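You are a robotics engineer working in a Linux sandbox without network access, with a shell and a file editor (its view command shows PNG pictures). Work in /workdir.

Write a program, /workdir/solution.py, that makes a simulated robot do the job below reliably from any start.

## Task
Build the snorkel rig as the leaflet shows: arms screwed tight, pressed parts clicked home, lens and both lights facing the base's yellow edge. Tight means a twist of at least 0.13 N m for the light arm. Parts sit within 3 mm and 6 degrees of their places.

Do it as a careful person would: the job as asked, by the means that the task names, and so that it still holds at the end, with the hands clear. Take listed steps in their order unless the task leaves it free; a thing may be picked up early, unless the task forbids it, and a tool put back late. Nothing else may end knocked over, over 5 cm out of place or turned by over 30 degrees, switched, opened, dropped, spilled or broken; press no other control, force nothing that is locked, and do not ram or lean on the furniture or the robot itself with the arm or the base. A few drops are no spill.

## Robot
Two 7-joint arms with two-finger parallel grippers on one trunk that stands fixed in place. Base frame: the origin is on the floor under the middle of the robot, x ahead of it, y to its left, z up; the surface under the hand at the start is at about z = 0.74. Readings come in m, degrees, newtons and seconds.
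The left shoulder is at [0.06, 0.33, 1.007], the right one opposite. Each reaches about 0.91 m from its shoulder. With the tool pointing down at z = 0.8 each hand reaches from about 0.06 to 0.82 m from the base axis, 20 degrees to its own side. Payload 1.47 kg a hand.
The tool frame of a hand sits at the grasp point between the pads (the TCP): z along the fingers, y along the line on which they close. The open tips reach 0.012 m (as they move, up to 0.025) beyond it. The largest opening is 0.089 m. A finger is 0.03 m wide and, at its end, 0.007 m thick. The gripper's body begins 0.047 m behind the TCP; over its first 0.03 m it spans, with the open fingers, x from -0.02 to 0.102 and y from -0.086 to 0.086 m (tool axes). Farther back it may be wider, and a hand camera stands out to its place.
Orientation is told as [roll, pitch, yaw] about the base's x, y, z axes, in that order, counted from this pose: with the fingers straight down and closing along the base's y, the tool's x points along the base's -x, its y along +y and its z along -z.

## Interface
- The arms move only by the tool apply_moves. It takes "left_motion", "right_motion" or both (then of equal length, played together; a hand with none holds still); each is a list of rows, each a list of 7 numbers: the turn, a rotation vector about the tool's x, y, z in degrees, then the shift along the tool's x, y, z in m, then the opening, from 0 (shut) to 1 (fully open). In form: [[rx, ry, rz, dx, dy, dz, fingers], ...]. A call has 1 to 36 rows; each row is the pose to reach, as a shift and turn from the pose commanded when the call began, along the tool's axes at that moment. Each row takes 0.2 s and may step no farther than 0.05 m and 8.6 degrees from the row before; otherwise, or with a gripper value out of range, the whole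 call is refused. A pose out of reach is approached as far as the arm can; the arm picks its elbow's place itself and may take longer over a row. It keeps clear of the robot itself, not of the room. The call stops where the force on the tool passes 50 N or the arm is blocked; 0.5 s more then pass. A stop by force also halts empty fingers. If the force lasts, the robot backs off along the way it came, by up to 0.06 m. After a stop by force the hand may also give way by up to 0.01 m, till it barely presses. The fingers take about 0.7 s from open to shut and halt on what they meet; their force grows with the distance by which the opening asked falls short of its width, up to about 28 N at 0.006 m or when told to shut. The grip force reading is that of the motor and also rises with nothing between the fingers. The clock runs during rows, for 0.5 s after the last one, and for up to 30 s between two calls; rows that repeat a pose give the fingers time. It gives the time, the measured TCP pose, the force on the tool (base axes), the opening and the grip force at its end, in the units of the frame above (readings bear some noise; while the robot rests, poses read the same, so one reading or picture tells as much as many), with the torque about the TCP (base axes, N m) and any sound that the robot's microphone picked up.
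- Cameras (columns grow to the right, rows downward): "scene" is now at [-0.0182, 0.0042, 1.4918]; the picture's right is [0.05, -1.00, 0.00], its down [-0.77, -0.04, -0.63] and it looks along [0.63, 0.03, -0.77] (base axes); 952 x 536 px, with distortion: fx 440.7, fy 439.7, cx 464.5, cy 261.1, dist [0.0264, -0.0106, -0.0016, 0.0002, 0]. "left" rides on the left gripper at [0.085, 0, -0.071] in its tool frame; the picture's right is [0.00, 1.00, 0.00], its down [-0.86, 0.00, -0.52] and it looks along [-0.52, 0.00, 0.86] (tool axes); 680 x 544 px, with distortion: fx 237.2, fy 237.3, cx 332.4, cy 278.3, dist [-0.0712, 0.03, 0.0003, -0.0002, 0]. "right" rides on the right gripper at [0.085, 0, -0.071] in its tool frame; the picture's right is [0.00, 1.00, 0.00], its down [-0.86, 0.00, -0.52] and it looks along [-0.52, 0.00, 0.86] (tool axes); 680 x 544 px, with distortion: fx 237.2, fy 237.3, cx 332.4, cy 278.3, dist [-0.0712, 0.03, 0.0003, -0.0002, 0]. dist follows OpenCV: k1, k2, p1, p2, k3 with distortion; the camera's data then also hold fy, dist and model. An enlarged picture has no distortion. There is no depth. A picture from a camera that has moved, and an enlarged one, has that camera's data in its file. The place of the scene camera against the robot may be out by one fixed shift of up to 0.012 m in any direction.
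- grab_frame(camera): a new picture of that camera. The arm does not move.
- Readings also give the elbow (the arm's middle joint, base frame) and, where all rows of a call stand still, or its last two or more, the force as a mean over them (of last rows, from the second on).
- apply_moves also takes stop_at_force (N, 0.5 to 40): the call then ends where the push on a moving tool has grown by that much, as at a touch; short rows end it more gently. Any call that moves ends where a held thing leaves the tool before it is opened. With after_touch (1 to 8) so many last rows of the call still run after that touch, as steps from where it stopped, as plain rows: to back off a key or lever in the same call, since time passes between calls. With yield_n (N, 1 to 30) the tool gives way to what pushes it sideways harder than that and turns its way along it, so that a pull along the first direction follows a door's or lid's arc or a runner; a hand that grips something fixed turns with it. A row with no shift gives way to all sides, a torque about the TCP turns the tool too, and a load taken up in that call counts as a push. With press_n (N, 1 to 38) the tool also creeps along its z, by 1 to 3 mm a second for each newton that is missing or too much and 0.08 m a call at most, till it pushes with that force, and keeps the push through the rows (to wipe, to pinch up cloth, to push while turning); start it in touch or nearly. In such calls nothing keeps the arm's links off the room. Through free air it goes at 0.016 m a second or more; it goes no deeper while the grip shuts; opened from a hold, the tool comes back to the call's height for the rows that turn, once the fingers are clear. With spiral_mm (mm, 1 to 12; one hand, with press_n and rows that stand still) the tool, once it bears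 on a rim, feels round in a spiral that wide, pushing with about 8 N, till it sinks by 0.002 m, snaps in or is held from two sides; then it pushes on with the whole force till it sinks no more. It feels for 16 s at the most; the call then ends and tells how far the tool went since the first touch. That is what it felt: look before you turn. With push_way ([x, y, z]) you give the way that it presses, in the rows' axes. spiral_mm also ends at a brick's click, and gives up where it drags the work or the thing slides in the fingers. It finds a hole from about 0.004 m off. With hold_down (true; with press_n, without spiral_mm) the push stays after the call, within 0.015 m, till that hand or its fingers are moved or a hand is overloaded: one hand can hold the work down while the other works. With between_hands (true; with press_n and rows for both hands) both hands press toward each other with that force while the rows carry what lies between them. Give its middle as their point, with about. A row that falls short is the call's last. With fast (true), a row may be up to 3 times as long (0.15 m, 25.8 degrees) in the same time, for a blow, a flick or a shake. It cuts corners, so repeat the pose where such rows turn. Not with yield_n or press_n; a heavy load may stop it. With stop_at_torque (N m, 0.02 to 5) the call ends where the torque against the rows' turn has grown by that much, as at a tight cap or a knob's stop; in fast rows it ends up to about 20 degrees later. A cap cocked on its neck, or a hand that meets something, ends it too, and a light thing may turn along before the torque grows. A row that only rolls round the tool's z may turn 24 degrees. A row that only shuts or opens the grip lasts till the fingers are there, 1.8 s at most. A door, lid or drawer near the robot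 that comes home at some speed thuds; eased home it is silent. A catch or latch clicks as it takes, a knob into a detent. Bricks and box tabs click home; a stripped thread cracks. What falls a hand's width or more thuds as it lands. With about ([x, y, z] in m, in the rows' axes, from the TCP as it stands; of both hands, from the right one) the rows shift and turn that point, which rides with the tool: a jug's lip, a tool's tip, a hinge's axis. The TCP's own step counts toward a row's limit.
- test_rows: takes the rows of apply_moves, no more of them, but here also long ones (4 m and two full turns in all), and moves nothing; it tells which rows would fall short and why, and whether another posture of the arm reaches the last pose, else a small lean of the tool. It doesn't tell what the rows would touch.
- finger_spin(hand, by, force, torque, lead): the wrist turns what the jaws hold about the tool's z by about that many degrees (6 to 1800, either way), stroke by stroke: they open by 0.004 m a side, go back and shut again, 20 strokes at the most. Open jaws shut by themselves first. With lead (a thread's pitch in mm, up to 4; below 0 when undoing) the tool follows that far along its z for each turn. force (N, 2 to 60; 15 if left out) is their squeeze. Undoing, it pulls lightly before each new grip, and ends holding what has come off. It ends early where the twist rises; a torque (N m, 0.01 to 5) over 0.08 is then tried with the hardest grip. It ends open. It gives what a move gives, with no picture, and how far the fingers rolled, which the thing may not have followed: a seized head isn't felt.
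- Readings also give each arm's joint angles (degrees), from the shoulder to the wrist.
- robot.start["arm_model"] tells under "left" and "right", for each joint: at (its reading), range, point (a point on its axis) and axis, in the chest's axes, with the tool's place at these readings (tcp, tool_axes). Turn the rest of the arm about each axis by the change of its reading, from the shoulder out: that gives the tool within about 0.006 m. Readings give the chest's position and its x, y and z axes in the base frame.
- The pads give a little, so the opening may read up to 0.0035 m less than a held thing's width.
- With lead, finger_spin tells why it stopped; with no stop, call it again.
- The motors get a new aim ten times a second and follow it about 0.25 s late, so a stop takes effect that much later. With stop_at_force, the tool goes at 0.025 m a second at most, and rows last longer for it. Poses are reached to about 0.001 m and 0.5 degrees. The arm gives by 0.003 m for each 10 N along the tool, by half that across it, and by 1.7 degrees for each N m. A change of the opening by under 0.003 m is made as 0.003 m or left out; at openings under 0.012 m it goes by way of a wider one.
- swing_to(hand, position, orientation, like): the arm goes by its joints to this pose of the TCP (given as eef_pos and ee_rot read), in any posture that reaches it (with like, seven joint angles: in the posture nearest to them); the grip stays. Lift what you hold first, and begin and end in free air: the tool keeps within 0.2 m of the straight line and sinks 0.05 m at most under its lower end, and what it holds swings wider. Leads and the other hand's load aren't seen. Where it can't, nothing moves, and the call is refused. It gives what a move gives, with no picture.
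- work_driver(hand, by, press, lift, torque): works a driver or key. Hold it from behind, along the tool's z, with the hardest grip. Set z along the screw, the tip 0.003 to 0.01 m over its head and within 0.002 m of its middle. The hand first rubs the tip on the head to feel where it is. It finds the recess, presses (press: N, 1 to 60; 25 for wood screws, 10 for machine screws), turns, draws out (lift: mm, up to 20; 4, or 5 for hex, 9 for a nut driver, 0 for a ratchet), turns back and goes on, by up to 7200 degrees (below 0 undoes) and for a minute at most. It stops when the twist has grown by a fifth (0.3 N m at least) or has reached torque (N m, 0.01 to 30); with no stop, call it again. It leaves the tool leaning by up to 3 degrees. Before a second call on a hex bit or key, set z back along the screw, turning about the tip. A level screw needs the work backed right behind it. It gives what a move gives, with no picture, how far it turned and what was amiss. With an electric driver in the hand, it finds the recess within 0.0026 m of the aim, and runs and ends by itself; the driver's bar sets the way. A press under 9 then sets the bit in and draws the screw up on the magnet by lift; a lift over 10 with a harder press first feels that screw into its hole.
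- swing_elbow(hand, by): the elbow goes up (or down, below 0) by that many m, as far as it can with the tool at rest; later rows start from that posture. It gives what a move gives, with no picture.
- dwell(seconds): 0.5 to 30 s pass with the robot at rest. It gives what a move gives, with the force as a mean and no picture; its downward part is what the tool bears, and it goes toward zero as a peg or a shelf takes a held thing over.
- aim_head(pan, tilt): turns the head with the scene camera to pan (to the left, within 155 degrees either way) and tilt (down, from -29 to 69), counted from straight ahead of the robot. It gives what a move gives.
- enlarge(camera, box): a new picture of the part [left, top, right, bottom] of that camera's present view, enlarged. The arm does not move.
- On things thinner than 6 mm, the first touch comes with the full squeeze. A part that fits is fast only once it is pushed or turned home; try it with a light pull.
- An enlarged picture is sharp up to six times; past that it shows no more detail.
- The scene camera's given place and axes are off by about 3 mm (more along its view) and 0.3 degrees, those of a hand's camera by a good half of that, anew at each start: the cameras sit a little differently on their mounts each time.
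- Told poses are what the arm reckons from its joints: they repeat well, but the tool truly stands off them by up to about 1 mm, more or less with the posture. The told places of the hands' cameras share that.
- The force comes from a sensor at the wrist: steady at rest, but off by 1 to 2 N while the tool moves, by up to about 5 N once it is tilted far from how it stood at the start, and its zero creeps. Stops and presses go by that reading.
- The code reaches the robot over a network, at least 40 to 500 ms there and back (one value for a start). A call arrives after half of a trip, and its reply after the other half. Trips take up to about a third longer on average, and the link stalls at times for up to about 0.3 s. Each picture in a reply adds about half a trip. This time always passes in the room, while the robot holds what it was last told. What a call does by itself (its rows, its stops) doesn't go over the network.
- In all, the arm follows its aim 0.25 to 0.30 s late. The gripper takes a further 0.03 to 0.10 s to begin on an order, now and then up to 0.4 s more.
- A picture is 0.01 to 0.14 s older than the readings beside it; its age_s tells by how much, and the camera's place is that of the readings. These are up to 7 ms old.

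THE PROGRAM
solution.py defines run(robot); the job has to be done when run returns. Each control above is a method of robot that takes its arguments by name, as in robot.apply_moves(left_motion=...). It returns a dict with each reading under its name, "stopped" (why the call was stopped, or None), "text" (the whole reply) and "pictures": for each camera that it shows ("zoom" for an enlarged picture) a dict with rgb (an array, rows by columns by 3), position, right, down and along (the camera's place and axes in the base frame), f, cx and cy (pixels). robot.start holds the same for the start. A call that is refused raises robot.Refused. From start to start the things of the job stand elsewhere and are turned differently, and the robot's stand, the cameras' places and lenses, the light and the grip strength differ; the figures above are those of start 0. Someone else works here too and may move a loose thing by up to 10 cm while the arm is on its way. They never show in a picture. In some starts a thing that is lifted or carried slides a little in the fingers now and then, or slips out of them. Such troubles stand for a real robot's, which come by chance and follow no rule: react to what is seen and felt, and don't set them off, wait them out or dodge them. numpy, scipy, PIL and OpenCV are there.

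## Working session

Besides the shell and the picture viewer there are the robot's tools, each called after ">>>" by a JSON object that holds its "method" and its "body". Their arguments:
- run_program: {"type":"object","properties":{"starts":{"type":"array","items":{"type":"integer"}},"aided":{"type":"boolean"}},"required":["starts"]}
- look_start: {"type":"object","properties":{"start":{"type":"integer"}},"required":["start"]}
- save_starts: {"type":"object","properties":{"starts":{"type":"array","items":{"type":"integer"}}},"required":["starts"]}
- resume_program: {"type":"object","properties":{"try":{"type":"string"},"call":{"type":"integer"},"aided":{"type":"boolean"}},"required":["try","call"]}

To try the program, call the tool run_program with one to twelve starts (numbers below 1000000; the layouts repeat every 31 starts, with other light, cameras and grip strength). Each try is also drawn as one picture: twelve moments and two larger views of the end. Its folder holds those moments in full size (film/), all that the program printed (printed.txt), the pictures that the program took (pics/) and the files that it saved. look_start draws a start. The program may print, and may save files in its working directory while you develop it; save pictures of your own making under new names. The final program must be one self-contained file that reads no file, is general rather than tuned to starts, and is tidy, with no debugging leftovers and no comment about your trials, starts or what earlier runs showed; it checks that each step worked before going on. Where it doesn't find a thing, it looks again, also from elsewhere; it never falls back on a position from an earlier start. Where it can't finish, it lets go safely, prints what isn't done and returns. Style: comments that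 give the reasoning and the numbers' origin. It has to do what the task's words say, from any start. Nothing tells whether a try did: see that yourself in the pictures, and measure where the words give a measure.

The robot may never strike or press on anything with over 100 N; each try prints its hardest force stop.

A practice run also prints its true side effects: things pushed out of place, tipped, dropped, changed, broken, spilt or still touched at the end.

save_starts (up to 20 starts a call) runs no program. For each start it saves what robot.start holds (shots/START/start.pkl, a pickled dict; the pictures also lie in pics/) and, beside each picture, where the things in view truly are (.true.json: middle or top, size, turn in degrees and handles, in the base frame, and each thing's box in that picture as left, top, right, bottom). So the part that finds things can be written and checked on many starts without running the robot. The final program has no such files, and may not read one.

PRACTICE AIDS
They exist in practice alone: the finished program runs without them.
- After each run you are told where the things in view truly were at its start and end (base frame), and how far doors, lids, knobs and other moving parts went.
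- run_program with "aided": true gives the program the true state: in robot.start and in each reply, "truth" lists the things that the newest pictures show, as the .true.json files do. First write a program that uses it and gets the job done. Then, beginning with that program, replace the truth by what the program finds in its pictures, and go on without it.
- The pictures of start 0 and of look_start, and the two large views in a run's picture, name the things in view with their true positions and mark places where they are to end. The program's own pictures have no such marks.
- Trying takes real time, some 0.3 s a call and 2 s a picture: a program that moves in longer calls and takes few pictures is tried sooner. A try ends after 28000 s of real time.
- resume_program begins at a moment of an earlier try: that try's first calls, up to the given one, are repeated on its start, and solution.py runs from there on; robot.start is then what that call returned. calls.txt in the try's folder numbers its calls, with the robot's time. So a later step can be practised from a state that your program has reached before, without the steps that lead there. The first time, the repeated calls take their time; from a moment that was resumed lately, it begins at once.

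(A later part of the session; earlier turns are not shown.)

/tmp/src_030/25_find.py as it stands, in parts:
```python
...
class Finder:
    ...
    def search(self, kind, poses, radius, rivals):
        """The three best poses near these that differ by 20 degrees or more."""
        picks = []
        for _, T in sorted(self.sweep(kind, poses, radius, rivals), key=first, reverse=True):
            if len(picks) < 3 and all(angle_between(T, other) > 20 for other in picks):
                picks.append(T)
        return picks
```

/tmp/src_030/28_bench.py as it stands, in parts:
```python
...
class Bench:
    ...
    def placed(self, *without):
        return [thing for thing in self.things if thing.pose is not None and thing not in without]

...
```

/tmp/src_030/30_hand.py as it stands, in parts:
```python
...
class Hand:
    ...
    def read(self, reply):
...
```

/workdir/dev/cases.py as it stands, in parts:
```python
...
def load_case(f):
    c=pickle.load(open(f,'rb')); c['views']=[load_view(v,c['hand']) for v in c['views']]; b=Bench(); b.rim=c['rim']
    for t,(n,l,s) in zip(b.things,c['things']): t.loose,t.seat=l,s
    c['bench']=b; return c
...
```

>>> {"method": "run_program", "body": {"starts": [100,20,21,22,23,24,25,26,27,28,29,30], "aided": false}}

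```text
start 100: the program ran to its end; ended at 1588 s after 592 calls; force stops 0; side effects: none; picture: runs/030_start100/film.png
truly, at the start (base frame, m): rig base middle [0.616, 0.158, 0.797], turned -102.0 degrees; white dive camera middle [0.548, -0.501, 0.766], turned 149.0 degrees; anti-fog cartridge middle [0.65, -0.317, 0.766], turned -75.0 degrees; dive filter middle [0.575, -0.305, 0.78], turned -98.0 degrees; bridge bar middle [0.726, 0.045, 0.762], turned -88.0 degrees; blue grip middle [0.481, 0.143, 0.782], turned -124.0 degrees; orange float middle [0.785, 0.501, 0.761], turned -103.0 degrees; orange float middle [0.937, 0.333, 0.761], turned 31.0 degrees; blue grip middle [0.462, 0.199, 0.782], turned 11.0 degrees; orange float middle [0.813, -0.335, 0.761], turned -105.0 degrees; orange float middle [0.455, -0.255, 0.761], turned -140.0 degrees; dive housing middle [0.443, -0.103, 0.761], turned 145.0 degrees; housing lid middle [0.456, 0.018, 0.753], turned -125.0 degrees; bubble level middle [0.736, -0.433, 0.748], turned -62.0 degrees; light arm middle [0.746, 0.421, 0.809], turned -90.0 degrees; dive light middle [0.59, 0.497, 0.757], turned 14.0 degrees
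truly, at the end (base frame, m): rig base middle [0.612, 0.159, 0.797], turned -104.0 degrees; anti-fog cartridge middle [0.604, 0.127, 0.781], turned 76.0 degrees; dive filter middle [0.589, 0.173, 0.788], turned -104.0 degrees; bridge bar middle [0.613, 0.159, 0.844], turned -104.0 degrees; blue grip middle [0.588, 0.062, 0.793], turned -123.0 degrees; orange float middle [0.637, 0.255, 0.881], turned -132.0 degrees; orange float middle [0.937, 0.333, 0.761], turned 31.0 degrees; blue grip middle [0.637, 0.256, 0.793], turned 27.0 degrees; orange float middle [0.637, 0.256, 0.923], turned -28.0 degrees; orange float middle [0.589, 0.062, 0.881], turned -109.0 degrees; dive housing middle [0.606, 0.16, 0.772], turned -104.0 degrees; housing lid middle [0.613, 0.159, 0.8], turned -104.0 degrees; bubble level middle [0.736, -0.433, 0.748], turned -62.0 degrees; light arm middle [0.588, 0.062, 0.901], turned -143.0 degrees; dive light middle [0.59, 0.497, 0.757], turned 14.0 degrees; light arm middle [0.637, 0.256, 0.901], turned -149.0 degrees
Stopped: no hand gets at the next part. Not mounted: float, level, light, light

start 20: the program ran to its end; ended at 1500 s after 646 calls; force stops 0; side effects: none; picture: runs/030_start20/film.png
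truly, at the start (base frame, m): rig base middle [0.449, -0.039, 0.797], turned 128.0 degrees; white dive camera middle [0.342, -0.353, 0.766], turned 100.0 degrees; anti-fog cartridge middle [0.506, -0.501, 0.766], turned -85.0 degrees; dive filter middle [0.54, -0.401, 0.78], turned -57.0 degrees; bridge bar middle [0.682, 0.055, 0.748], turned 92.0 degrees; blue grip middle [0.56, 0.135, 0.782], turned -118.0 degrees; orange float middle [0.435, 0.156, 0.761], turned -10.0 degrees; orange float middle [0.783, 0.242, 0.761], turned -91.0 degrees; blue grip middle [0.605, 0.347, 0.782], turned -165.0 degrees; orange float middle [0.547, -0.279, 0.761], turned 70.0 degrees; orange float middle [0.707, -0.483, 0.761], turned -24.0 degrees; dive housing middle [0.444, -0.233, 0.761], turned -129.0 degrees; housing lid middle [0.646, -0.191, 0.753], turned 74.0 degrees; bubble level middle [0.511, -0.6, 0.748], turned 45.0 degrees; light arm middle [0.519, 0.307, 0.809], turned -106.0 degrees; dive light middle [0.722, 0.327, 0.755], turned -53.0 degrees
truly, at the end (base frame, m): rig base middle [0.45, -0.037, 0.797], turned 127.0 degrees; white dive camera middle [0.454, -0.043, 0.781], turned 127.0 degrees; anti-fog cartridge middle [0.429, -0.011, 0.781], turned 127.0 degrees; dive filter middle [0.475, -0.028, 0.788], turned -53.0 degrees; bridge bar middle [0.45, -0.037, 0.844], turned 127.0 degrees; blue grip middle [0.51, -0.117, 0.793], turned -156.0 degrees; orange float middle [0.389, 0.042, 0.881], turned -18.0 degrees; orange float middle [0.51, -0.117, 0.923], turned -144.0 degrees; blue grip middle [0.389, 0.042, 0.793], turned 156.0 degrees; orange float middle [0.51, -0.117, 0.881], turned 93.0 degrees; orange float middle [0.388, 0.042, 0.923],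 turned 43.0 degrees; dive housing middle [0.455, -0.034, 0.772], turned 127.0 degrees; housing lid middle [0.449, -0.038, 0.8], turned -53.0 degrees; bubble level middle [0.45, -0.037, 0.853], turned 113.0 degrees; light arm middle [0.389, 0.042, 0.901], turned -159.0 degrees; dive light middle [0.51, -0.117, 0.97], turned 127.0 degrees
Stopped: no hand gets at the next part. Not mounted: light

start 21: the program ran to its end; ended at 1182 s after 573 calls; force stops 0; side effects: none; picture: runs/030_start21/film.png
truly, at the start (base frame, m): rig base middle [0.456, -0.204, 0.797], turned -179.0 degrees; white dive camera middle [0.465, -0.552, 0.766], turned -85.0 degrees; anti-fog cartridge middle [0.434, -0.495, 0.766], turned -104.0 degrees; dive filter middle [0.482, -0.415, 0.78], turned -106.0 degrees; bridge bar middle [0.718, -0.097, 0.756], turned 96.0 degrees; blue grip middle [0.446, 0.138, 0.782], turned -91.0 degrees; orange float middle [0.495, -0.1, 0.761], turned 149.0 degrees; orange float middle [0.453, 0.029, 0.761], turned -152.0 degrees; blue grip middle [0.605, 0.131, 0.782], turned 53.0 degrees; orange float middle [0.638, -0.196, 0.761], turned 142.0 degrees; orange float middle [0.62, -0.626, 0.761], turned 169.0 degrees; dive housing middle [0.643, -0.321, 0.761], turned -23.0 degrees; housing lid middle [0.709, -0.45, 0.753], turned -165.0 degrees; bubble level middle [0.483, -0.298, 0.748], turned 173.0 degrees; light arm middle [0.526, 0.357, 0.809], turned -78.0 degrees; dive light middle [0.415, 0.354, 0.767], turned -155.0 degrees
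truly, at the end (base frame, m): rig base middle [0.451, -0.198, 0.797], turned -179.0 degrees; white dive camera middle [0.459, -0.199, 0.781], turned -179.0 degrees; anti-fog cartridge middle [0.418, -0.2, 0.781], turned 1.0 degrees; dive filter middle [0.458, -0.173, 0.788], turned -179.0 degrees; bridge bar middle [0.451, -0.199, 0.844], turned 1.0 degrees; blue grip middle [0.351, -0.201, 0.793], turned -104.0 degrees; orange float middle [0.351, -0.201, 0.881], turned 121.0 degrees; orange float middle [0.551, -0.197, 0.923], turned 164.0 degrees; blue grip middle [0.55, -0.197, 0.793], turned 25.0 degrees; orange float middle [0.551, -0.197, 0.881], turned -97.0 degrees; orange float middle [0.351, -0.201, 0.923], turned -130.0 degrees; dive housing middle [0.451, -0.193, 0.772], turned -179.0 degrees; housing lid middle [0.451, -0.199, 0.8], turned -179.0 degrees; bubble level middle [0.451, -0.199, 0.853], turned 175.0 degrees; light arm middle [0.351, -0.201, 0.901], turned -152.0 degrees; dive light middle [0.351, -0.201, 0.97], turned -179.0 degrees
The snorkel rig is built.

start 22: the program ran to its end; ended at 1075 s after 510 calls; force stops 0; side effects: none; picture: runs/030_start22/film.png
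truly, at the start (base frame, m): rig base middle [0.398, -0.074, 0.797], turned -154.0 degrees; white dive camera middle [0.585, -0.162, 0.766], turned 165.0 degrees; anti-fog cartridge middle [0.494, -0.35, 0.766], turned -92.0 degrees; dive filter middle [0.605, -0.259, 0.78], turned -74.0 degrees; bridge bar middle [0.714, 0.028, 0.762], turned -95.0 degrees; blue grip middle [0.674, 0.284, 0.782], turned -7.0 degrees; orange float middle [0.677, 0.203, 0.761], turned -131.0 degrees; orange float middle [0.836, 0.226, 0.761], turned 79.0 degrees; blue grip middle [0.641, -0.108, 0.782], turned -180.0 degrees; orange float middle [0.723, -0.188, 0.761], turned 11.0 degrees; orange float middle [0.35, -0.236, 0.761], turned -165.0 degrees; dive housing middle [0.575, -0.016, 0.761], turned 93.0 degrees; housing lid middle [0.595, -0.465, 0.753], turned 126.0 degrees; bubble level middle [0.779, -0.347, 0.748], turned -136.0 degrees; light arm middle [0.564, 0.461, 0.809], turned -80.0 degrees; dive light middle [0.56, 0.252, 0.755], turned -157.0 degrees
truly, at the end (base frame, m): rig base middle [0.395, -0.08, 0.797], turned -155.0 degrees; white dive camera middle [0.403, -0.077, 0.781], turned -155.0 degrees; anti-fog cartridge middle [0.366, -0.094, 0.781], turned 24.0 degrees; dive filter middle [0.392, -0.053, 0.788], turned 25.0 degrees; bridge bar middle [0.395, -0.081, 0.844], turned -155.0 degrees; blue grip middle [0.305, -0.122, 0.793], turned -73.0 degrees; orange float middle [0.486, -0.039, 0.923], turned -152.0 degrees; orange float middle [0.305, -0.123, 0.923], turned 29.0 degrees; blue grip middle [0.486, -0.039, 0.793], turned -155.0 degrees; orange float middle [0.305, -0.122, 0.881], turned 35.0 degrees; orange float middle [0.486, -0.039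, 0.881], turned -140.0 degrees; dive housing middle [0.393, -0.075, 0.772], turned -155.0 degrees; housing lid middle [0.396, -0.081, 0.8], turned -156.0 degrees; bubble level middle [0.395, -0.081, 0.853], turned -75.0 degrees; light arm middle [0.305, -0.122, 0.901], turned -180.0 degrees; dive light middle [0.487, -0.039, 0.97], turned -155.0 degrees
The snorkel rig is built.

start 23: the program ran to its end; ended at 1100 s after 519 calls; force stops 0; side effects: none; picture: runs/030_start23/film.png
truly, at the start (base frame, m): rig base middle [0.562, 0.011, 0.797], turned -91.0 degrees; white dive camera middle [0.427, -0.267, 0.766], turned 109.0 degrees; anti-fog cartridge middle [0.461, -0.422, 0.766], turned -62.0 degrees; dive filter middle [0.562, -0.33, 0.78], turned -105.0 degrees; bridge bar middle [0.697, 0.023, 0.762], turned 95.0 degrees; blue grip middle [0.423, 0.503, 0.782], turned -41.0 degrees; orange float middle [0.529, 0.257, 0.761], turned 89.0 degrees; orange float middle [0.35, 0.229, 0.761], turned -166.0 degrees; blue grip middle [0.747, 0.329, 0.782], turned -13.0 degrees; orange float middle [0.494, -0.182, 0.761], turned 11.0 degrees; orange float middle [0.765, -0.305, 0.761], turned -14.0 degrees; dive housing middle [0.44, 0.115, 0.761], turned 15.0 degrees; housing lid middle [0.414, 0.023, 0.753], turned -159.0 degrees; bubble level middle [0.668, -0.207, 0.748], turned 129.0 degrees; light arm middle [0.638, 0.41, 0.809], turned -90.0 degrees; dive light middle [0.424, 0.364, 0.755], turned 67.0 degrees
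truly, at the end (base frame, m): rig base middle [0.562, 0.011, 0.797], turned -92.0 degrees; white dive camera middle [0.563, 0.019, 0.781], turned -92.0 degrees; anti-fog cartridge middle [0.562, -0.022, 0.781], turned 88.0 degrees; dive filter middle [0.537, 0.02, 0.788], turned -92.0 degrees; bridge bar middle [0.563, 0.011, 0.844], turned 88.0 degrees; blue grip middle [0.559, -0.089, 0.793], turned -118.0 degrees; orange float middle [0.566, 0.11, 0.881], turned 87.0 degrees; orange float middle [0.567, 0.111, 0.923], turned -167.0 degrees; blue grip middle [0.567, 0.111, 0.793], turned -30.0 degrees; orange float middle [0.56, -0.089, 0.881], turned 24.0 degrees; orange float middle [0.559, -0.088, 0.923], turned 15.0 degrees; dive housing middle [0.556, 0.011, 0.772], turned -92.0 degrees; housing lid middle [0.563, 0.011, 0.8], turned -92.0 degrees; bubble level middle [0.563, 0.011, 0.853], turned 142.0 degrees; light arm middle [0.559, -0.089, 0.901], turned -164.0 degrees; dive light middle [0.559, -0.089, 0.97], turned -93.0 degrees
The snorkel rig is built.

start 24: the program ran to its end; ended at 1410 s after 667 calls; force stops 0; side effects: none; picture: runs/030_start24/film.png
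truly, at the start (base frame, m): rig base middle [0.525, 0.02, 0.797], turned 148.0 degrees; white dive camera middle [0.58, -0.534, 0.766], turned -133.0 degrees; anti-fog cartridge middle [0.669, -0.416, 0.766], turned -51.0 degrees; dive filter middle [0.601, -0.355, 0.78], turned -116.0 degrees; bridge bar middle [0.782, -0.046, 0.755], turned 79.0 degrees; blue grip middle [0.615, 0.162, 0.782], turned 24.0 degrees; orange float middle [0.686, 0.169, 0.761], turned -142.0 degrees; orange float middle [0.772, 0.178, 0.761], turned 45.0 degrees; blue grip middle [0.398, 0.206, 0.782], turned -126.0 degrees; orange float middle [0.564, -0.147, 0.761], turned -107.0 degrees; orange float middle [0.736, -0.46, 0.761], turned -54.0 degrees; dive housing middle [0.584, -0.23, 0.761], turned -16.0 degrees; housing lid middle [0.472, -0.303, 0.753], turned -122.0 degrees; bubble level middle [0.767, -0.369, 0.748], turned -171.0 degrees; light arm middle [0.7, 0.389, 0.809], turned -85.0 degrees; dive light middle [0.781, 0.345, 0.755], turned 170.0 degrees
truly, at the end (base frame, m): rig base middle [0.524, 0.017, 0.797], turned 147.0 degrees; white dive camera middle [0.531, 0.012, 0.781], turned 147.0 degrees; anti-fog cartridge middle [0.496, 0.036, 0.781], turned -33.0 degrees; dive filter middle [0.545, 0.034, 0.788], turned 147.0 degrees; bridge bar middle [0.524, 0.016, 0.844], turned 147.0 degrees; blue grip middle [0.608, -0.038, 0.793], turned 3.0 degrees; orange float middle [0.44, 0.071, 0.881], turned -160.0 degrees; orange float middle [0.607, -0.038, 0.923], turned 25.0 degrees; blue grip middle [0.44, 0.072, 0.793], turned -145.0 degrees; orange float middle [0.608, -0.039, 0.881], turned -96.0 degrees; orange float middle [0.44, 0.071, 0.923], turned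 2.0 degrees; dive housing middle [0.527, 0.022, 0.772], turned 147.0 degrees; housing lid middle [0.524, 0.017, 0.8], turned 147.0 degrees; bubble level middle [0.524, 0.016, 0.853], turned -128.0 degrees; light arm middle [0.44, 0.071, 0.901], turned -136.0 degrees; dive light middle [0.607, -0.038, 0.97], turned 145.0 degrees
The snorkel rig is built.

start 25: the program ran to its end; ended at 1086 s after 487 calls; force stops 0; side effects: none; picture: runs/030_start25/film.png
truly, at the start (base frame, m): rig base middle [0.462, -0.063, 0.797], turned -4.0 degrees; white dive camera middle [0.43, -0.229, 0.766], turned -91.0 degrees; anti-fog cartridge middle [0.429, -0.379, 0.766], turned -44.0 degrees; dive filter middle [0.622, -0.327, 0.78], turned -64.0 degrees; bridge bar middle [0.625, -0.113, 0.748], turned -90.0 degrees; blue grip middle [0.512, 0.04, 0.782], turned -98.0 degrees; orange float middle [0.363, 0.248, 0.761], turned 160.0 degrees; orange float middle [0.553, 0.159, 0.761], turned -123.0 degrees; blue grip middle [0.795, 0.201, 0.782], turned 54.0 degrees; orange float middle [0.287, -0.291, 0.761], turned 76.0 degrees; orange float middle [0.501, -0.175, 0.761], turned -168.0 degrees; dive housing middle [0.707, -0.158, 0.761], turned -14.0 degrees; housing lid middle [0.705, -0.437, 0.753], turned 147.0 degrees; bubble level middle [0.623, -0.56, 0.748], turned -84.0 degrees; light arm middle [0.652, 0.42, 0.809], turned -78.0 degrees; dive light middle [0.42, 0.107, 0.755], turned -46.0 degrees
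truly, at the end (base frame, m): rig base middle [0.463, -0.061, 0.797], turned -6.0 degrees; white dive camera middle [0.456, -0.059, 0.781], turned -6.0 degrees; anti-fog cartridge middle [0.496, -0.063, 0.781], turned -6.0 degrees; dive filter middle [0.453, -0.085, 0.788], turned -6.0 degrees; bridge bar middle [0.464, -0.06, 0.844], turned 174.0 degrees; blue grip middle [0.364, -0.05, 0.793], turned -119.0 degrees; orange float middle [0.563, -0.07, 0.923], turned 124.0 degrees; orange float middle [0.563, -0.071, 0.881], turned -144.0 degrees; blue grip middle [0.563, -0.071, 0.793], turned 34.0 degrees; orange float middle [0.363, -0.05, 0.923], turned 100.0 degrees; orange float middle [0.364, -0.05, 0.881], turned -143.0 degrees; dive housing middle [0.463, -0.066, 0.772], turned -6.0 degrees; housing lid middle [0.463, -0.06, 0.8], turned 174.0 degrees; bubble level middle [0.464, -0.06, 0.853], turned -16.0 degrees; light arm middle [0.563, -0.07, 0.901], turned -146.0 degrees; dive light middle [0.364, -0.05, 0.97], turned -7.0 degrees
The snorkel rig is built.

start 26: the program ran to its end; ended at 952 s after 473 calls; force stops 0; side effects: none; picture: runs/030_start26/film.png
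truly, at the start (base frame, m): rig base middle [0.424, 0.064, 0.797], turned -178.0 degrees; white dive camera middle [0.355, -0.168, 0.766], turned 148.0 degrees; anti-fog cartridge middle [0.593, -0.324, 0.766], turned -72.0 degrees; dive filter middle [0.687, -0.263, 0.78], turned -127.0 degrees; bridge bar middle [0.664, -0.06, 0.748], turned 83.0 degrees; blue grip middle [0.486, 0.199, 0.782], turned -32.0 degrees; orange float middle [0.35, 0.282, 0.761], turned 88.0 degrees; orange float middle [0.586, -0.115, 0.761], turned -117.0 degrees; blue grip middle [0.5, -0.135, 0.782], turned 132.0 degrees; orange float middle [0.334, -0.35, 0.761], turned 157.0 degrees; orange float middle [0.535, -0.213, 0.761], turned 139.0 degrees; dive housing middle [0.681, -0.433, 0.761], turned 88.0 degrees; housing lid middle [0.379, -0.073, 0.753], turned -13.0 degrees; bubble level middle [0.426, -0.386, 0.748], turned 83.0 degrees; light arm middle [0.652, 0.407, 0.809], turned -77.0 degrees; dive light middle [0.707, 0.188, 0.755], turned 147.0 degrees
truly, at the end (base frame, m): rig base middle [0.424, 0.065, 0.797], turned -178.0 degrees; white dive camera middle [0.432, 0.064, 0.781], turned -178.0 degrees; anti-fog cartridge middle [0.391, 0.063, 0.781], turned 2.0 degrees; dive filter middle [0.431, 0.091, 0.788], turned -178.0 degrees; bridge bar middle [0.425, 0.064, 0.844], turned 2.0 degrees; blue grip middle [0.524, 0.068, 0.793], turned -45.0 degrees; orange float middle [0.324, 0.061, 0.881], turned 59.0 degrees; orange float middle [0.524, 0.067, 0.881], turned -85.0 degrees; blue grip middle [0.325, 0.061, 0.793], turned 164.0 degrees; orange float middle [0.324, 0.06, 0.923], turned -142.0 degrees; orange float middle [0.524, 0.068, 0.923], turned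 171.0 degrees; dive housing middle [0.424, 0.071, 0.772], turned -178.0 degrees; housing lid middle [0.424, 0.064, 0.8], turned 2.0 degrees; bubble level middle [0.425, 0.064, 0.853], turned 146.0 degrees; light arm middle [0.324, 0.061, 0.901], turned -149.0 degrees; dive light middle [0.524, 0.068, 0.97], turned -178.0 degrees
The snorkel rig is built.

start 27: the program ran to its end; ended at 1064 s after 520 calls; force stops 0; side effects: none; picture: runs/030_start27/film.png
truly, at the start (base frame, m): rig base middle [0.413, 0.041, 0.797], turned 2.0 degrees; white dive camera middle [0.35, -0.276, 0.766], turned -150.0 degrees; anti-fog cartridge middle [0.684, -0.392, 0.766], turned -107.0 degrees; dive filter middle [0.563, -0.252, 0.78], turned -126.0 degrees; bridge bar middle [0.682, 0.032, 0.748], turned 90.0 degrees; blue grip middle [0.593, 0.037, 0.782], turned 147.0 degrees; orange float middle [0.534, 0.207, 0.761], turned -35.0 degrees; orange float middle [0.823, 0.2, 0.761], turned 153.0 degrees; blue grip middle [0.583, 0.132, 0.782], turned 175.0 degrees; orange float middle [0.43, -0.295, 0.761], turned 76.0 degrees; orange float middle [0.759, -0.32, 0.761], turned 150.0 degrees; dive housing middle [0.572, -0.145, 0.761], turned -13.0 degrees; housing lid middle [0.688, -0.198, 0.753], turned -62.0 degrees; bubble level middle [0.624, -0.524, 0.748], turned 130.0 degrees; light arm middle [0.754, 0.411, 0.809], turned -79.0 degrees; dive light middle [0.628, 0.298, 0.767], turned 96.0 degrees
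truly, at the end (base frame, m): rig base middle [0.413, 0.041, 0.797], turned 2.0 degrees; white dive camera middle [0.405, 0.042, 0.781], turned 2.0 degrees; anti-fog cartridge middle [0.446, 0.043, 0.781], turned -178.0 degrees; dive filter middle [0.406, 0.016, 0.788], turned -178.0 degrees; bridge bar middle [0.413, 0.042, 0.844], turned -178.0 degrees; blue grip middle [0.313, 0.038, 0.793], turned 134.0 degrees; orange float middle [0.312, 0.038, 0.881], turned -62.0 degrees; orange float middle [0.513, 0.045, 0.881], turned 156.0 degrees; blue grip middle [0.513, 0.046, 0.793], turned 163.0 degrees; orange float middle [0.313, 0.038, 0.923], turned 139.0 degrees; orange float middle [0.513, 0.047, 0.923], turned -168.0 degrees; dive housing middle [0.413, 0.036, 0.772], turned 2.0 degrees; housing lid middle [0.413, 0.042, 0.8], turned 2.0 degrees; bubble level middle [0.413, 0.042, 0.853], turned -168.0 degrees; light arm middle [0.513, 0.046, 0.901], turned -123.0 degrees; dive light middle [0.313, 0.038, 0.97], turned 1.0 degrees
The snorkel rig is built.

start 28: the program ran to its end; ended at 1239 s after 513 calls; force stops 0; side effects: none; picture: runs/030_start28/film.png
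truly, at the start (base frame, m): rig base middle [0.391, 0.034, 0.797], turned -167.0 degrees; white dive camera middle [0.642, -0.219, 0.766], turned -30.0 degrees; anti-fog cartridge middle [0.509, -0.5, 0.766], turned -78.0 degrees; dive filter middle [0.604, -0.424, 0.78], turned -91.0 degrees; bridge bar middle [0.426, -0.197, 0.748], turned -116.0 degrees; blue grip middle [0.557, -0.093, 0.782], turned 5.0 degrees; orange float middle [0.753, 0.316, 0.761], turned 77.0 degrees; orange float middle [0.391, 0.18, 0.761], turned 39.0 degrees; blue grip middle [0.692, 0.393, 0.782], turned -143.0 degrees; orange float middle [0.548, -0.185, 0.761], turned 54.0 degrees; orange float middle [0.744, -0.565, 0.761], turned 149.0 degrees; dive housing middle [0.695, -0.329, 0.761], turned -102.0 degrees; housing lid middle [0.31, -0.37, 0.753], turned 8.0 degrees; bubble level middle [0.5, -0.403, 0.748], turned 28.0 degrees; light arm middle [0.648, 0.295, 0.809], turned -94.0 degrees; dive light middle [0.564, 0.297, 0.767], turned -4.0 degrees
truly, at the end (base frame, m): rig base middle [0.391, 0.036, 0.797], turned -167.0 degrees; white dive camera middle [0.399, 0.037, 0.781], turned -167.0 degrees; anti-fog cartridge middle [0.36, 0.027, 0.781], turned 13.0 degrees; dive filter middle [0.394, 0.062, 0.788], turned 12.0 degrees; bridge bar middle [0.391, 0.035, 0.844], turned -167.0 degrees; blue grip middle [0.489, 0.056, 0.793], turned 18.0 degrees; orange float middle [0.49, 0.056, 0.923], turned 45.0 degrees; orange float middle [0.489, 0.056, 0.881], turned 37.0 degrees; blue grip middle [0.294, 0.013, 0.793], turned 169.0 degrees; orange float middle [0.294, 0.013, 0.881], turned 97.0 degrees; orange float middle [0.293, 0.013, 0.923], turned -138.0 degrees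; dive housing middle [0.39, 0.041, 0.772], turned -167.0 degrees; housing lid middle [0.392, 0.035, 0.8], turned 13.0 degrees; bubble level middle [0.391, 0.035, 0.853], turned 86.0 degrees; light arm middle [0.294, 0.013, 0.901], turned -161.0 degrees; dive light middle [0.489, 0.056, 0.97], turned -168.0 degrees
The snorkel rig is built.

start 29: the program ran to its end; ended at 1531 s after 659 calls; force stops 0; side effects: none; picture: runs/030_start29/film.png
truly, at the start (base frame, m): rig base middle [0.443, -0.058, 0.797], turned 74.0 degrees; white dive camera middle [0.595, -0.565, 0.766], turned -43.0 degrees; anti-fog cartridge middle [0.43, -0.508, 0.766], turned -43.0 degrees; dive filter middle [0.565, -0.449, 0.78], turned -106.0 degrees; bridge bar middle [0.58, -0.006, 0.756], turned -86.0 degrees; blue grip middle [0.744, 0.174, 0.782], turned 53.0 degrees; orange float middle [0.724, 0.265, 0.761], turned 96.0 degrees; orange float middle [0.477, 0.13, 0.761], turned -58.0 degrees; blue grip middle [0.658, 0.192, 0.782], turned 117.0 degrees; orange float middle [0.654, -0.427, 0.761], turned 56.0 degrees; orange float middle [0.323, -0.425, 0.761], turned 142.0 degrees; dive housing middle [0.47, -0.253, 0.761], turned 5.0 degrees; housing lid middle [0.57, -0.196, 0.753], turned -93.0 degrees; bubble level middle [0.568, -0.308, 0.748], turned -53.0 degrees; light arm middle [0.562, 0.319, 0.809], turned -106.0 degrees; dive light middle [0.411, 0.313, 0.767], turned -129.0 degrees
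truly, at the end (base frame, m): rig base middle [0.442, -0.059, 0.797], turned 74.0 degrees; white dive camera middle [0.44, -0.066, 0.781], turned 74.0 degrees; dive filter middle [0.465, -0.074, 0.788], turned -106.0 degrees; bridge bar middle [0.442, -0.058, 0.844], turned 73.0 degrees; blue grip middle [0.47, 0.037, 0.793], turned 36.0 degrees; orange float middle [0.47, 0.037, 0.881], turned 65.0 degrees; orange float middle [0.413, -0.155, 0.881], turned -89.0 degrees; blue grip middle [0.413, -0.154, 0.793], turned 70.0 degrees; orange float middle [0.469, 0.037, 0.923], turned 115.0 degrees; orange float middle [0.414, -0.154, 0.923], turned -174.0 degrees; dive housing middle [0.448, -0.06, 0.772], turned 74.0 degrees; housing lid middle [0.441, -0.058, 0.8], turned -106.0 degrees; bubble level middle [0.442, -0.058, 0.853], turned -25.0 degrees; light arm middle [0.47, 0.038, 0.901], turned -153.0 degrees; dive light middle [0.413, -0.154, 0.97], turned 74.0 degrees; light arm middle [0.413, -0.154, 0.901], turned 175.0 degrees
The snorkel rig is built.

start 30: the program ran to its end; ended at 1315 s after 591 calls; force stops 0; side effects: none; picture: runs/030_start30/film.png
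truly, at the start (base frame, m): rig base middle [0.503, -0.029, 0.797], turned -105.0 degrees; white dive camera middle [0.758, -0.388, 0.766], turned -170.0 degrees; anti-fog cartridge middle [0.588, -0.431, 0.766], turned -67.0 degrees; dive filter middle [0.631, -0.308, 0.78], turned -105.0 degrees; bridge bar middle [0.667, 0.037, 0.755], turned 102.0 degrees; blue grip middle [0.395, 0.096, 0.782], turned 6.0 degrees; orange float middle [0.737, 0.332, 0.761], turned 27.0 degrees; orange float middle [0.847, 0.28, 0.761], turned 131.0 degrees; blue grip middle [0.722, 0.449, 0.782], turned 76.0 degrees; orange float middle [0.721, -0.214, 0.761], turned 144.0 degrees; orange float middle [0.813, -0.319, 0.761], turned -163.0 degrees; dive housing middle [0.649, -0.479, 0.761], turned 89.0 degrees; housing lid middle [0.444, -0.537, 0.753], turned -151.0 degrees; bubble level middle [0.386, -0.363, 0.748], turned -135.0 degrees; light arm middle [0.658, 0.363, 0.809], turned -90.0 degrees; dive light middle [0.793, 0.156, 0.755], turned 5.0 degrees
truly, at the end (base frame, m): rig base middle [0.501, -0.032, 0.797], turned -106.0 degrees; white dive camera middle [0.504, -0.024, 0.781], turned -106.0 degrees; anti-fog cartridge middle [0.494, -0.064, 0.781], turned 74.0 degrees; dive filter middle [0.479, -0.017, 0.788], turned -106.0 degrees; bridge bar middle [0.502, -0.031, 0.844], turned 74.0 degrees; blue grip middle [0.531, 0.064, 0.793], turned 3.0 degrees; orange float middle [0.531, 0.064, 0.923], turned -3.0 degrees; orange float middle [0.474, -0.128, 0.923], turned 85.0 degrees; blue grip middle [0.474, -0.128, 0.793], turned 14.0 degrees; orange float middle [0.53, 0.065, 0.881], turned 172.0 degrees; orange float middle [0.474, -0.128, 0.881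], turned -135.0 degrees; dive housing middle [0.496, -0.03, 0.772], turned -106.0 degrees; housing lid middle [0.502, -0.032, 0.8], turned -106.0 degrees; bubble level middle [0.502, -0.031, 0.853], turned -107.0 degrees; light arm middle [0.474, -0.128, 0.901], turned -161.0 degrees; dive light middle [0.474, -0.128, 0.97], turned -107.0 degrees
The snorkel rig is built.
```

```bash
cd /workdir; grep -n "===== stage" -A45 runs/030_start100/log.txt | cut -c1-190 | head -70
```

```text
142:[553s c256] ===== stage
143-[559s c258] ROUTE float  0.5s NONE
144-[559s c258] ROUTE float  0.6s NONE
145-[559s c258] TROUBLE no hand gets at the next part
146:[559s c258] ===== stage
147-[559s c259] STUDY float
148-[580s c262] go l [824 297 864]y-89l[  0 -30] 21s 
149-[580s c263] inspect float l [937.4 334.4 741.6]y-0.0l0.2 d[-6.6 -4.1  1.6]r[-0.1 -0.1 -0. ] 0.97 n1  #58
150-[586s c265] go l [835 299 936]y120l[  0 -30] 6s 
151-[586s c266] inspect float l [936.4 334.9 742.7]y-0.1l0.2 d[-1.   0.5  1.1]r[ 0.  -0.1 -0. ] 0.83 n2  #59
152-[586s c266] ROUTE float  1.1s NONE
153-[586s c266] ROUTE float  1.3s NONE
154-[586s c266] TROUBLE no hand gets at the next part
155:[586s c266] ===== stage
156-[604s c268] STUDY float
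157-[610s c270] go l [782 334 907]y-180l[  0 -30] 6s 
158-[610s c271] inspect float l [938.4 335.3 741.6]y-0.1l0.2 d[ 2.   0.5 -1.1]r[-0.1  0.2 -0. ] 0.94 n1  #60
159-[615s c273] go l [801 300 916]y60l[  0 -30] 5s 
160-[615s c274] inspect float l [938.4 335.4 741.5]y-0.1l0.2 d[-0.   0.  -0.2]r[ 0.  -0.2  0. ] 0.91 n2  #61
161-[615s c274] ROUTE float  0.9s NONE
162-[615s c274] ROUTE float  1.2s NONE
163-[615s c274] TROUBLE no hand gets at the next part
164:[615s c274] ===== stage
165-[634s c276] STUDY float
166-[640s c278] go l [784 334 906]y-180l[  0 -30] 6s 
167-[640s c279] inspect float l [938.  336.5 741.3]y-0.1l0.1 d[-0.4  1.  -0.2]r[0.2 0.3 0. ] 0.93 n1  #62
168-[645s c281] go l [818 296 866]y-90l[  0 -30] 5s 
169-[645s c282] inspect float l [937.2 335.4 742.7]y0.0l0.2 d[-0.9 -1.1  1.4]r[-0.1 -0.3  0.1] 0.84 n2  #63
170-[645s c282] ROUTE float  1.0s NONE
171-[645s c282] ROUTE float  1.4s NONE
172-[645s c282] TROUBLE no hand gets at the next part
173:[645s c282] ===== stage
174-[667s c284] swing l [-79 -34  29 121  16  90 -14] [-142   51  136  119  -34  101   40] 4s 
175-[667s c285] STUDY float
176-[672s c287] go l [782 334 907]y-180l[  0 -30] 6s 
177-[672s c288] inspect float l [938.2 335.4 741.6]y0.0l0.2 d[ 1.  -0.1 -1.1]r[0.2 0.2 0. ] 0.94 n1  #64
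178-[678s c290] go l [801 300 916]y60l[  0 -30] 5s 
179-[678s c291] inspect float l [938.3 335.3 741.3]y0.1l0.2 d[ 0.2 -0.1 -0.3]r[-0.1  0.1  0. ] 0.94 n2  #65
180-[678s c291] ROUTE float  1.0s NONE
181-[678s c291] ROUTE float  1.3s NONE
182-[678s c291] TROUBLE no hand gets at the next part
183:[678s c291] ===== stage
184-[697s c293] STUDY float
185-[704s c296] go l [784 334 906]y-180l[  0 -30] 7s 
186-[704s c297] inspect float l [936.8 334.1 739.4]y0.1l0.1 d[-1.5 -1.1 -1.9]r[-0.1 -0.1 -0. ] 0.92 n1  #66
187-[710s c299] go l [800 299 914]y60l[  0 -30] 5s 
188-[710s c300] inspect float l [936.4 334.2 740.9]y0.1l0.2 d[-0.5  0.1  1.5]r[-0.  -0.2 -0. ] 0.93 n2  #67
189-[710s c300] ROUTE float  0.9s NONE
190-[710s c300] ROUTE float  1.3s NONE
191-[710s c300] TROUBLE no hand gets at the next part
192:[710s c300] ===== stage
193-[728s c302] STUDY float
194-[734s c304] go l [782 334 905]y-180l[  0 -30] 6s 
195-[734s c305] inspect float l [937.6 335.8 739.5]y0.1l0.1 d[ 1.3  1.5 -1.4]r[0.3 0.1 0. ] 0.94 n1  #68
196-[739s c307] go l [800 300 914]y60l[  0 -30] 5s 
197-[739s c308] inspect float l [937.3 335.8 740.5]y0.1l0.4 d[-0.4 -0.1  0.9]r[ 0.2 -0.2 -0. ] 0.94 n2  #69
198-[739s c308] ROUTE float  0.9s NONE
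199-[739s c308] ROUTE float  1.2s NONE
200-[739s c308] TROUBLE no hand gets at the next part
201:[739s c308] ===== stage
202-[758s c310] STUDY float
203-[764s c312] go l [783 335 905]y-180l[  0 -30] 6s 
204-[764s c313] inspect float l [938.4 334.8 739.9]y0.1l0.2 d[ 1.1 -0.9 -0.6]r[-0.2  0.1  0. ] 0.93 n1  #70
205-[770s c315] go l [801 299 914]y60l[  0 -30] 5s 
206-[770s c316] inspect float l [938.6 334.8 739.2]y0.1l0.2 d[ 0.2  0.  -0.7]r[0.  0.  0.1] 0.76 n2  #71
207-[770s c316] ROUTE float  0.8s NONE
208-[770s c316] ROUTE float  1.2s NONE
209-[770s c316] TROUBLE no hand gets at the next part
210:[770s c316] ===== stage
211-[789s c318] STUDY float
```

```bash
cd /workdir; W=170 dev/nd 030_start20 | head -60
```

```text
## 030_start20
22c14 SEEK far 18s #1
147c74 HEADING d[0 0 0]r[0 0 0] [0.5 0.53] 
419c230 TROUBLE no hand gets at the next part
483c258 TROUBLE no hand gets at the next part
502c268 TROUBLE no hand gets at the next part
532c276 TROUBLE no hand gets at the next part
560c284 TROUBLE no hand gets at the next part
587c292 TROUBLE no hand gets at the next part
616c300 TROUBLE no hand gets at the next part
652c308 TROUBLE no hand gets at the next part
681c316 TROUBLE no hand gets at the next part
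711c324 TROUBLE no hand gets at the next part
741c333 TROUBLE no hand gets at the next part
769c341 TROUBLE no hand gets at the next part
1019c396 HEADING d[-0.3 2.1 0 ]r[0 0 -1.2] [0.58 0.58] 
1295c556 TROUBLE no hand gets at the next part
1309c564 TROUBLE no hand gets at the next part
1329c572 TROUBLE no hand gets at the next part
1348c580 TROUBLE no hand gets at the next part
1366c588 TROUBLE no hand gets at the next part
1385c596 TROUBLE no hand gets at the next part
1403c604 TROUBLE no hand gets at the next part
1421c612 TROUBLE no hand gets at the next part
1440c620 TROUBLE no hand gets at the next part
1459c628 TROUBLE no hand gets at the next part
1478c636 TROUBLE no hand gets at the next part
1496c645 TROUBLE no hand gets at the next part
1500c646 END cpu385
```

```bash
cd /workdir; grep -n "===== stage" -A60 runs/030_start20/log.txt | grep -v "   apply" | cut -c1-190 | head -50; tail -12 runs/030_start20/log.txt | cut -c1-200
```

```text
128:[415s c228] ===== stage
129-[419s c230] ROUTE light  0.1s NONE
130-[419s c230] ROUTE light  0.1s NONE
131-[419s c230] TROUBLE no hand gets at the next part
132:[419s c230] ===== stage
133-[419s c231] STUDY light
134-[435s c234] go l [719 205 857]y169l[0 0] 16s 
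135-[435s c235] inspect light l [812.9 204.5 752. ]y90.0l80.0 d[ 1.1 -2.8 -1.4]r[-0.  -4.2 -0.8] 0.96 n1  #53
136-[443s c237] go l [677 175 846]y49l[ -6 -29] 8s 
137-[443s c238] inspect light l [812.8 204.7 751.9]y88.7l80.1 d[-0.   0.2 -0.1]r[0.1 0.2 0. ] 0.93 n2  #54
138-[443s c238] ROUTE light  0.1s NONE
139-[443s c238] ROUTE light  0.2s NONE
140-[443s c238] ROUTE float  0.2s l20(0.6)d30w46 l20(0.5)d30w46
141-[460s c242] go l [760 254 830]y165l[ -5 -19] 17s 
142-[460s c243] inspect float l [782.1 241.3 739.4]y165.0l0.1 d[-2.2 -6.1 -0.6]r[-0.   0.1  0. ] 0.81 n1  #55
143-[464s c246] inspect float l  d[0.2 0.3 0.7]r[ 0.3 -0.   0. ] 0.81 n2  #56
144-[475s c251] go l [ 299 -256  798]y105l[-19  -5] 6s 
145-[475s c252] hold float w45.5 d[ 0.1 -0.  -0.1]r[0.1 0.1 0. ] [0.87]   #57
146-[483s c258] inspect float l [ 299.8 -260.4  738.9]y105.0l0.2 d[-0.2 -0.4 -1.1]r[0.2 0.  0. ] 0.86 n1  #58
147-[483s c258] ROUTE light  0.1s NONE
148-[483s c258] ROUTE light  0.1s NONE
149-[483s c258] TROUBLE no hand gets at the next part
150:[483s c258] ===== stage
151-[489s c261] STUDY light
152-[495s c264] go l [720 202 856]y169l[0 0] 6s 
153-[495s c265] inspect light l [813.2 202.5 752.5]y89.4l79.9 d[ 0.2 -2.2  0.7]r[-0.1 -0.2 -0.5] 0.95 n1  #59
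154-[502s c267] go l [677 174 846]y49l[ -6 -29] 7s 
155-[502s c268] inspect light l [813.3 204.1 751.9]y87.8l79.9 d[ 0.   1.6 -0.7]r[ 0.   0.3 -0.1] 0.85 n2  #60
156-[502s c268] ROUTE light  0.1s NONE
157-[502s c268] ROUTE light  0.1s NONE
158-[502s c268] TROUBLE no hand gets at the next part
159:[502s c268] ===== stage
160-[520s c270] STUDY light
161-[525s c272] go l [720 202 856]y169l[0 0] 5s 
162-[525s c273] inspect light l [813.1 203.5 752.2]y89.9l80.0 d[ 0.  -0.6  0.3]r[ 0.  -0.3  0.5] 0.95 n1  #61
163-[532s c275] go l [677 175 846]y49l[ -6 -29] 7s 
164-[532s c276] inspect light l [813.3 203.9 752.9]y88.5l79.9 d[-0.1  0.5  0.8]r[-0.   0.1 -0.7] 0.86 n2  #62
165-[532s c276] ROUTE light  0.1s NONE
166-[532s c276] ROUTE light  0.1s NONE
167-[532s c276] TROUBLE no hand gets at the next part
168:[532s c276] ===== stage
169-[549s c278] STUDY light
170-[553s c280] go l [720 202 857]y169l[0 0] 5s 
171-[553s c281] inspect light l [812.9 203.3 752.1]y89.7l80.0 d[-0.1 -0.7 -0.8]r[ 0.  -0.1  0.7] 0.95 n1  #63
172-[560s c283] go l [690 242 846]y-71l[ -6 -29] 7s 
173-[560s c284] inspect light l [814.2 203.3 752.7]y90.1l80.1 d[1.3 0.1 0.6]r[ 0.1 -0.1 -0. ] 0.86 n2  #64
174-[560s c284] ROUTE light  0.1s NONE
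175-[560s c284] ROUTE light  0.1s NONE
176-[560s c284] TROUBLE no hand gets at the next part
177:[560s c284] ===== stage
[1478s c636] ROUTE light  0.1s NONE
[1478s c636] TROUBLE no hand gets at the next part
[1478s c636] ===== light [100.    0.  207.5] cpu381
[1484s c638] swing l [-71 -32  23 122  12  88 -11] [-142   52  136  119  -34  101   40] 3s 
[1484s c639] STUDY light
[1489s c641] go l [720 201 855]y169l[0 0] 5s 
[1489s c642] inspect light l [812.9 203.6 750.7]y89.6l80.0 d[ 0.3  0.4 -0.3]r[-0.   0.  -0.3] 0.96 n1  #149
[1496s c644] go l [690 243 844]y-71l[ -6 -29] 7s 
[1496s c645] inspect light l [813.  203.7 749.3]y89.7l80.0 d[ 0.2  0.1 -1.3]r[-0.1  0.1  0.3] 0.92 n2  #150
[1496s c645] ROUTE light  0.1s NONE
[1496s c645] TROUBLE no hand gets at the next part
[1500s c646] END cpu385
```

View /workdir/runs/030_start20/film.png

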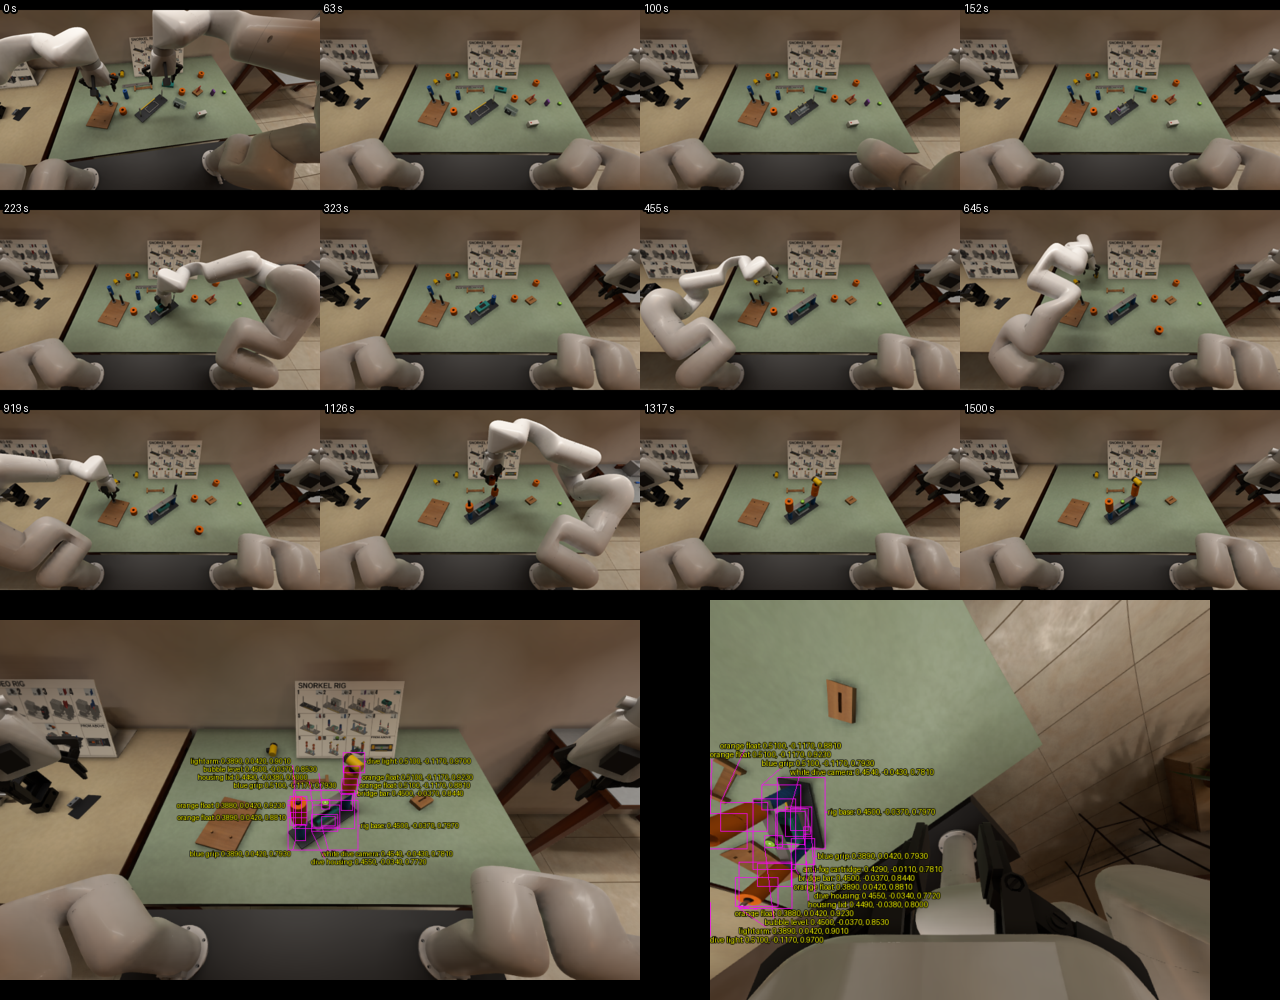

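```bash
cd /workdir; python3 - <<'E'
import glob,re
best={}
for f in sorted(glob.glob('/workdir/runs/*/cases/001_survey.pkl')):
    r=f.split('/')[3]; n=int(re.search(r'start(\d+)',r).group(1)); best[n%31]=r
open('/tmp/layouts','w').write(' '.join(best[k] for k in sorted(best))); print(len(best),sorted(set(range(31))-set(best)))
exec(open('/workdir/dev/cases.py').read())
import collections
D=collections.defaultdict(list); rims=[]
for k in sorted(best):
    b=load_case(f'runs/{best[k]}/cases/001_survey.pkl')['bench']
    for t in b.placed():
        m=t.middle; D[t.kind.name].append((min(np.hypot(m[0]-.06,m[1]-s) for s in(.33,-.33)),m[0],m[1]))
    rims.append((b.rim[:,0].min(),b.rim[:,0].max(),b.rim[:,1].min(),b.rim[:,1].max()))
for n,v in D.items():
    v=np.array(v); print(f'{n:10s}',len(v),'d',np.percentile(v[:,0],[0,50,90]).round(2),np.sort(v[:,0])[-4:].round(2),'x',v[:,1].min().round(2),v[:,1].max().round(2),'y',v[:,2].min().round(2),v[:,2].max().round(2))
print(np.min(rims,0),np.max(rims,0))
E
grep -n "def light_shape" -A14 src/15_parts.py; grep -n "def gripper_shape" -A12 src/15_parts.py; grep -n "def tip_reach" -A6 src/15_parts.py
```

```text
29 [18, 19]
base       29 d [0.42 0.52 0.6 ] [0.59 0.61 0.62 0.62] x 0.39 0.64 y -0.23 0.18
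leaflet    29 d [0.83 0.89 0.94] [0.94 0.94 0.96 0.98] x 0.86 0.99 y -0.19 0.08
float      116 d [0.22 0.64 0.78] [0.84 0.85 0.86 0.89] x 0.28 0.95 y -0.63 0.53
grip       58 d [0.35 0.55 0.69] [0.72 0.75 0.76 0.8 ] x 0.39 0.86 y -0.15 0.54
lid        29 d [0.26 0.52 0.67] [0.66 0.67 0.69 0.73] x 0.31 0.79 y -0.54 0.03
cartridge  29 d [0.34 0.45 0.56] [0.55 0.6  0.6  0.63] x 0.39 0.69 y -0.51 -0.29
level      29 d [0.34 0.54 0.69] [0.69 0.7  0.71 0.72] x 0.39 0.78 y -0.62 -0.06
light      58 d [0.29 0.55 0.72] [0.73 0.76 0.77 0.81] x 0.34 0.87 y -0.08 0.54
filter     29 d [0.43 0.56 0.62] [0.62 0.63 0.66 0.69] x 0.48 0.75 y -0.5 -0.24
board      29 d [0.38 0.53 0.6 ] [0.6  0.62 0.63 0.64] x 0.44 0.69 y 0.23 0.45
stand      29 d [0.43 0.56 0.63] [0.62 0.63 0.66 0.69] x 0.48 0.75 y -0.5 -0.24
rest       21 d [0.61 0.68 0.75] [0.74 0.75 0.76 0.78] x 0.61 0.77 y -0.1 0.11
arm        58 d [0.45 0.6  0.68] [0.7  0.7  0.71 0.71] x 0.5 0.77 y 0.19 0.51
bar        29 d [0.39 0.69 0.76] [0.75 0.78 0.79 0.79] x 0.43 0.8 y -0.21 0.13
camera     29 d [0.25 0.55 0.69] [0.69 0.71 0.71 0.71] x 0.31 0.77 y -0.57 -0.13
housing    29 d [0.31 0.48 0.67] [0.67 0.69 0.72 0.79] x 0.37 0.85 y -0.56 0.12
[ 0.17  0.96 -0.75  0.51] [ 0.27  1.06 -0.53  0.72]
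95:def light_shape(s):
96-    barrel = [(0, -30.5), (14.4, -30.5), (16, -29), (16, 28), (13, 31), (0, 31)]
97-    s.turned(barrel, "yellow", (0, 0, 29), axis=1).rod(16.4, (-29, -16), "black", (0, 0, 29), axis=1)
98-    s.turned([(0, 0), (10.1, 0), (11, 0.9), (11, 20), (0, 20)], "black").rod(5.3, (-0.05, 0.1))
99-
100-
101-def stand_shape(s):
102-    s.box((-35, 35), (-25, 25), (0, 16), "wood", 0.5)
103-
104-
105-def board_shape(s):
106-    s.box((-70, 70), (-98, 98), (0, 12), "wood", 1.0)
107-
108-
109-def rest_shape(s):
142:def gripper_shape(opening):
143-    """The room that a hand takes up in its tool frame at an opening in whole mm, measured in the head camera.
144-
145-    All but the fingers is drawn some 5 mm too large, since it is known less well.
146-    """
147-    half, tip = opening / 2, tip_reach(opening * MM) / MM
148-    elbow, elbow_z = 57 + 0.41 * opening, -33 - 0.33 * opening
149-
150-    def build(s):
151-        for side in (-1, 1):
152-            s.box((-15, 15), (side * half, side * (half + 7.5)), (tip - 39, tip))
153-            s.box((-8, 8), (side * (half + 7), side * (half + 13.5)), (tip - 55, tip - 8))
154-            s.box((-15, 15), (side * half, side * (half + 17)), (tip - 58, tip - 37))
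121:def tip_reach(width):
122-    """How far the fingertips stand beyond the TCP at an opening, as felt on the table."""
123-    return np.interp(width / MM, (30, 45, 60, 75, 89), (24.6, 23.4, 21, 17.2, 12)) * MM
124-
125-
126-@functools.cache
127-def finger_shape(opening):
```

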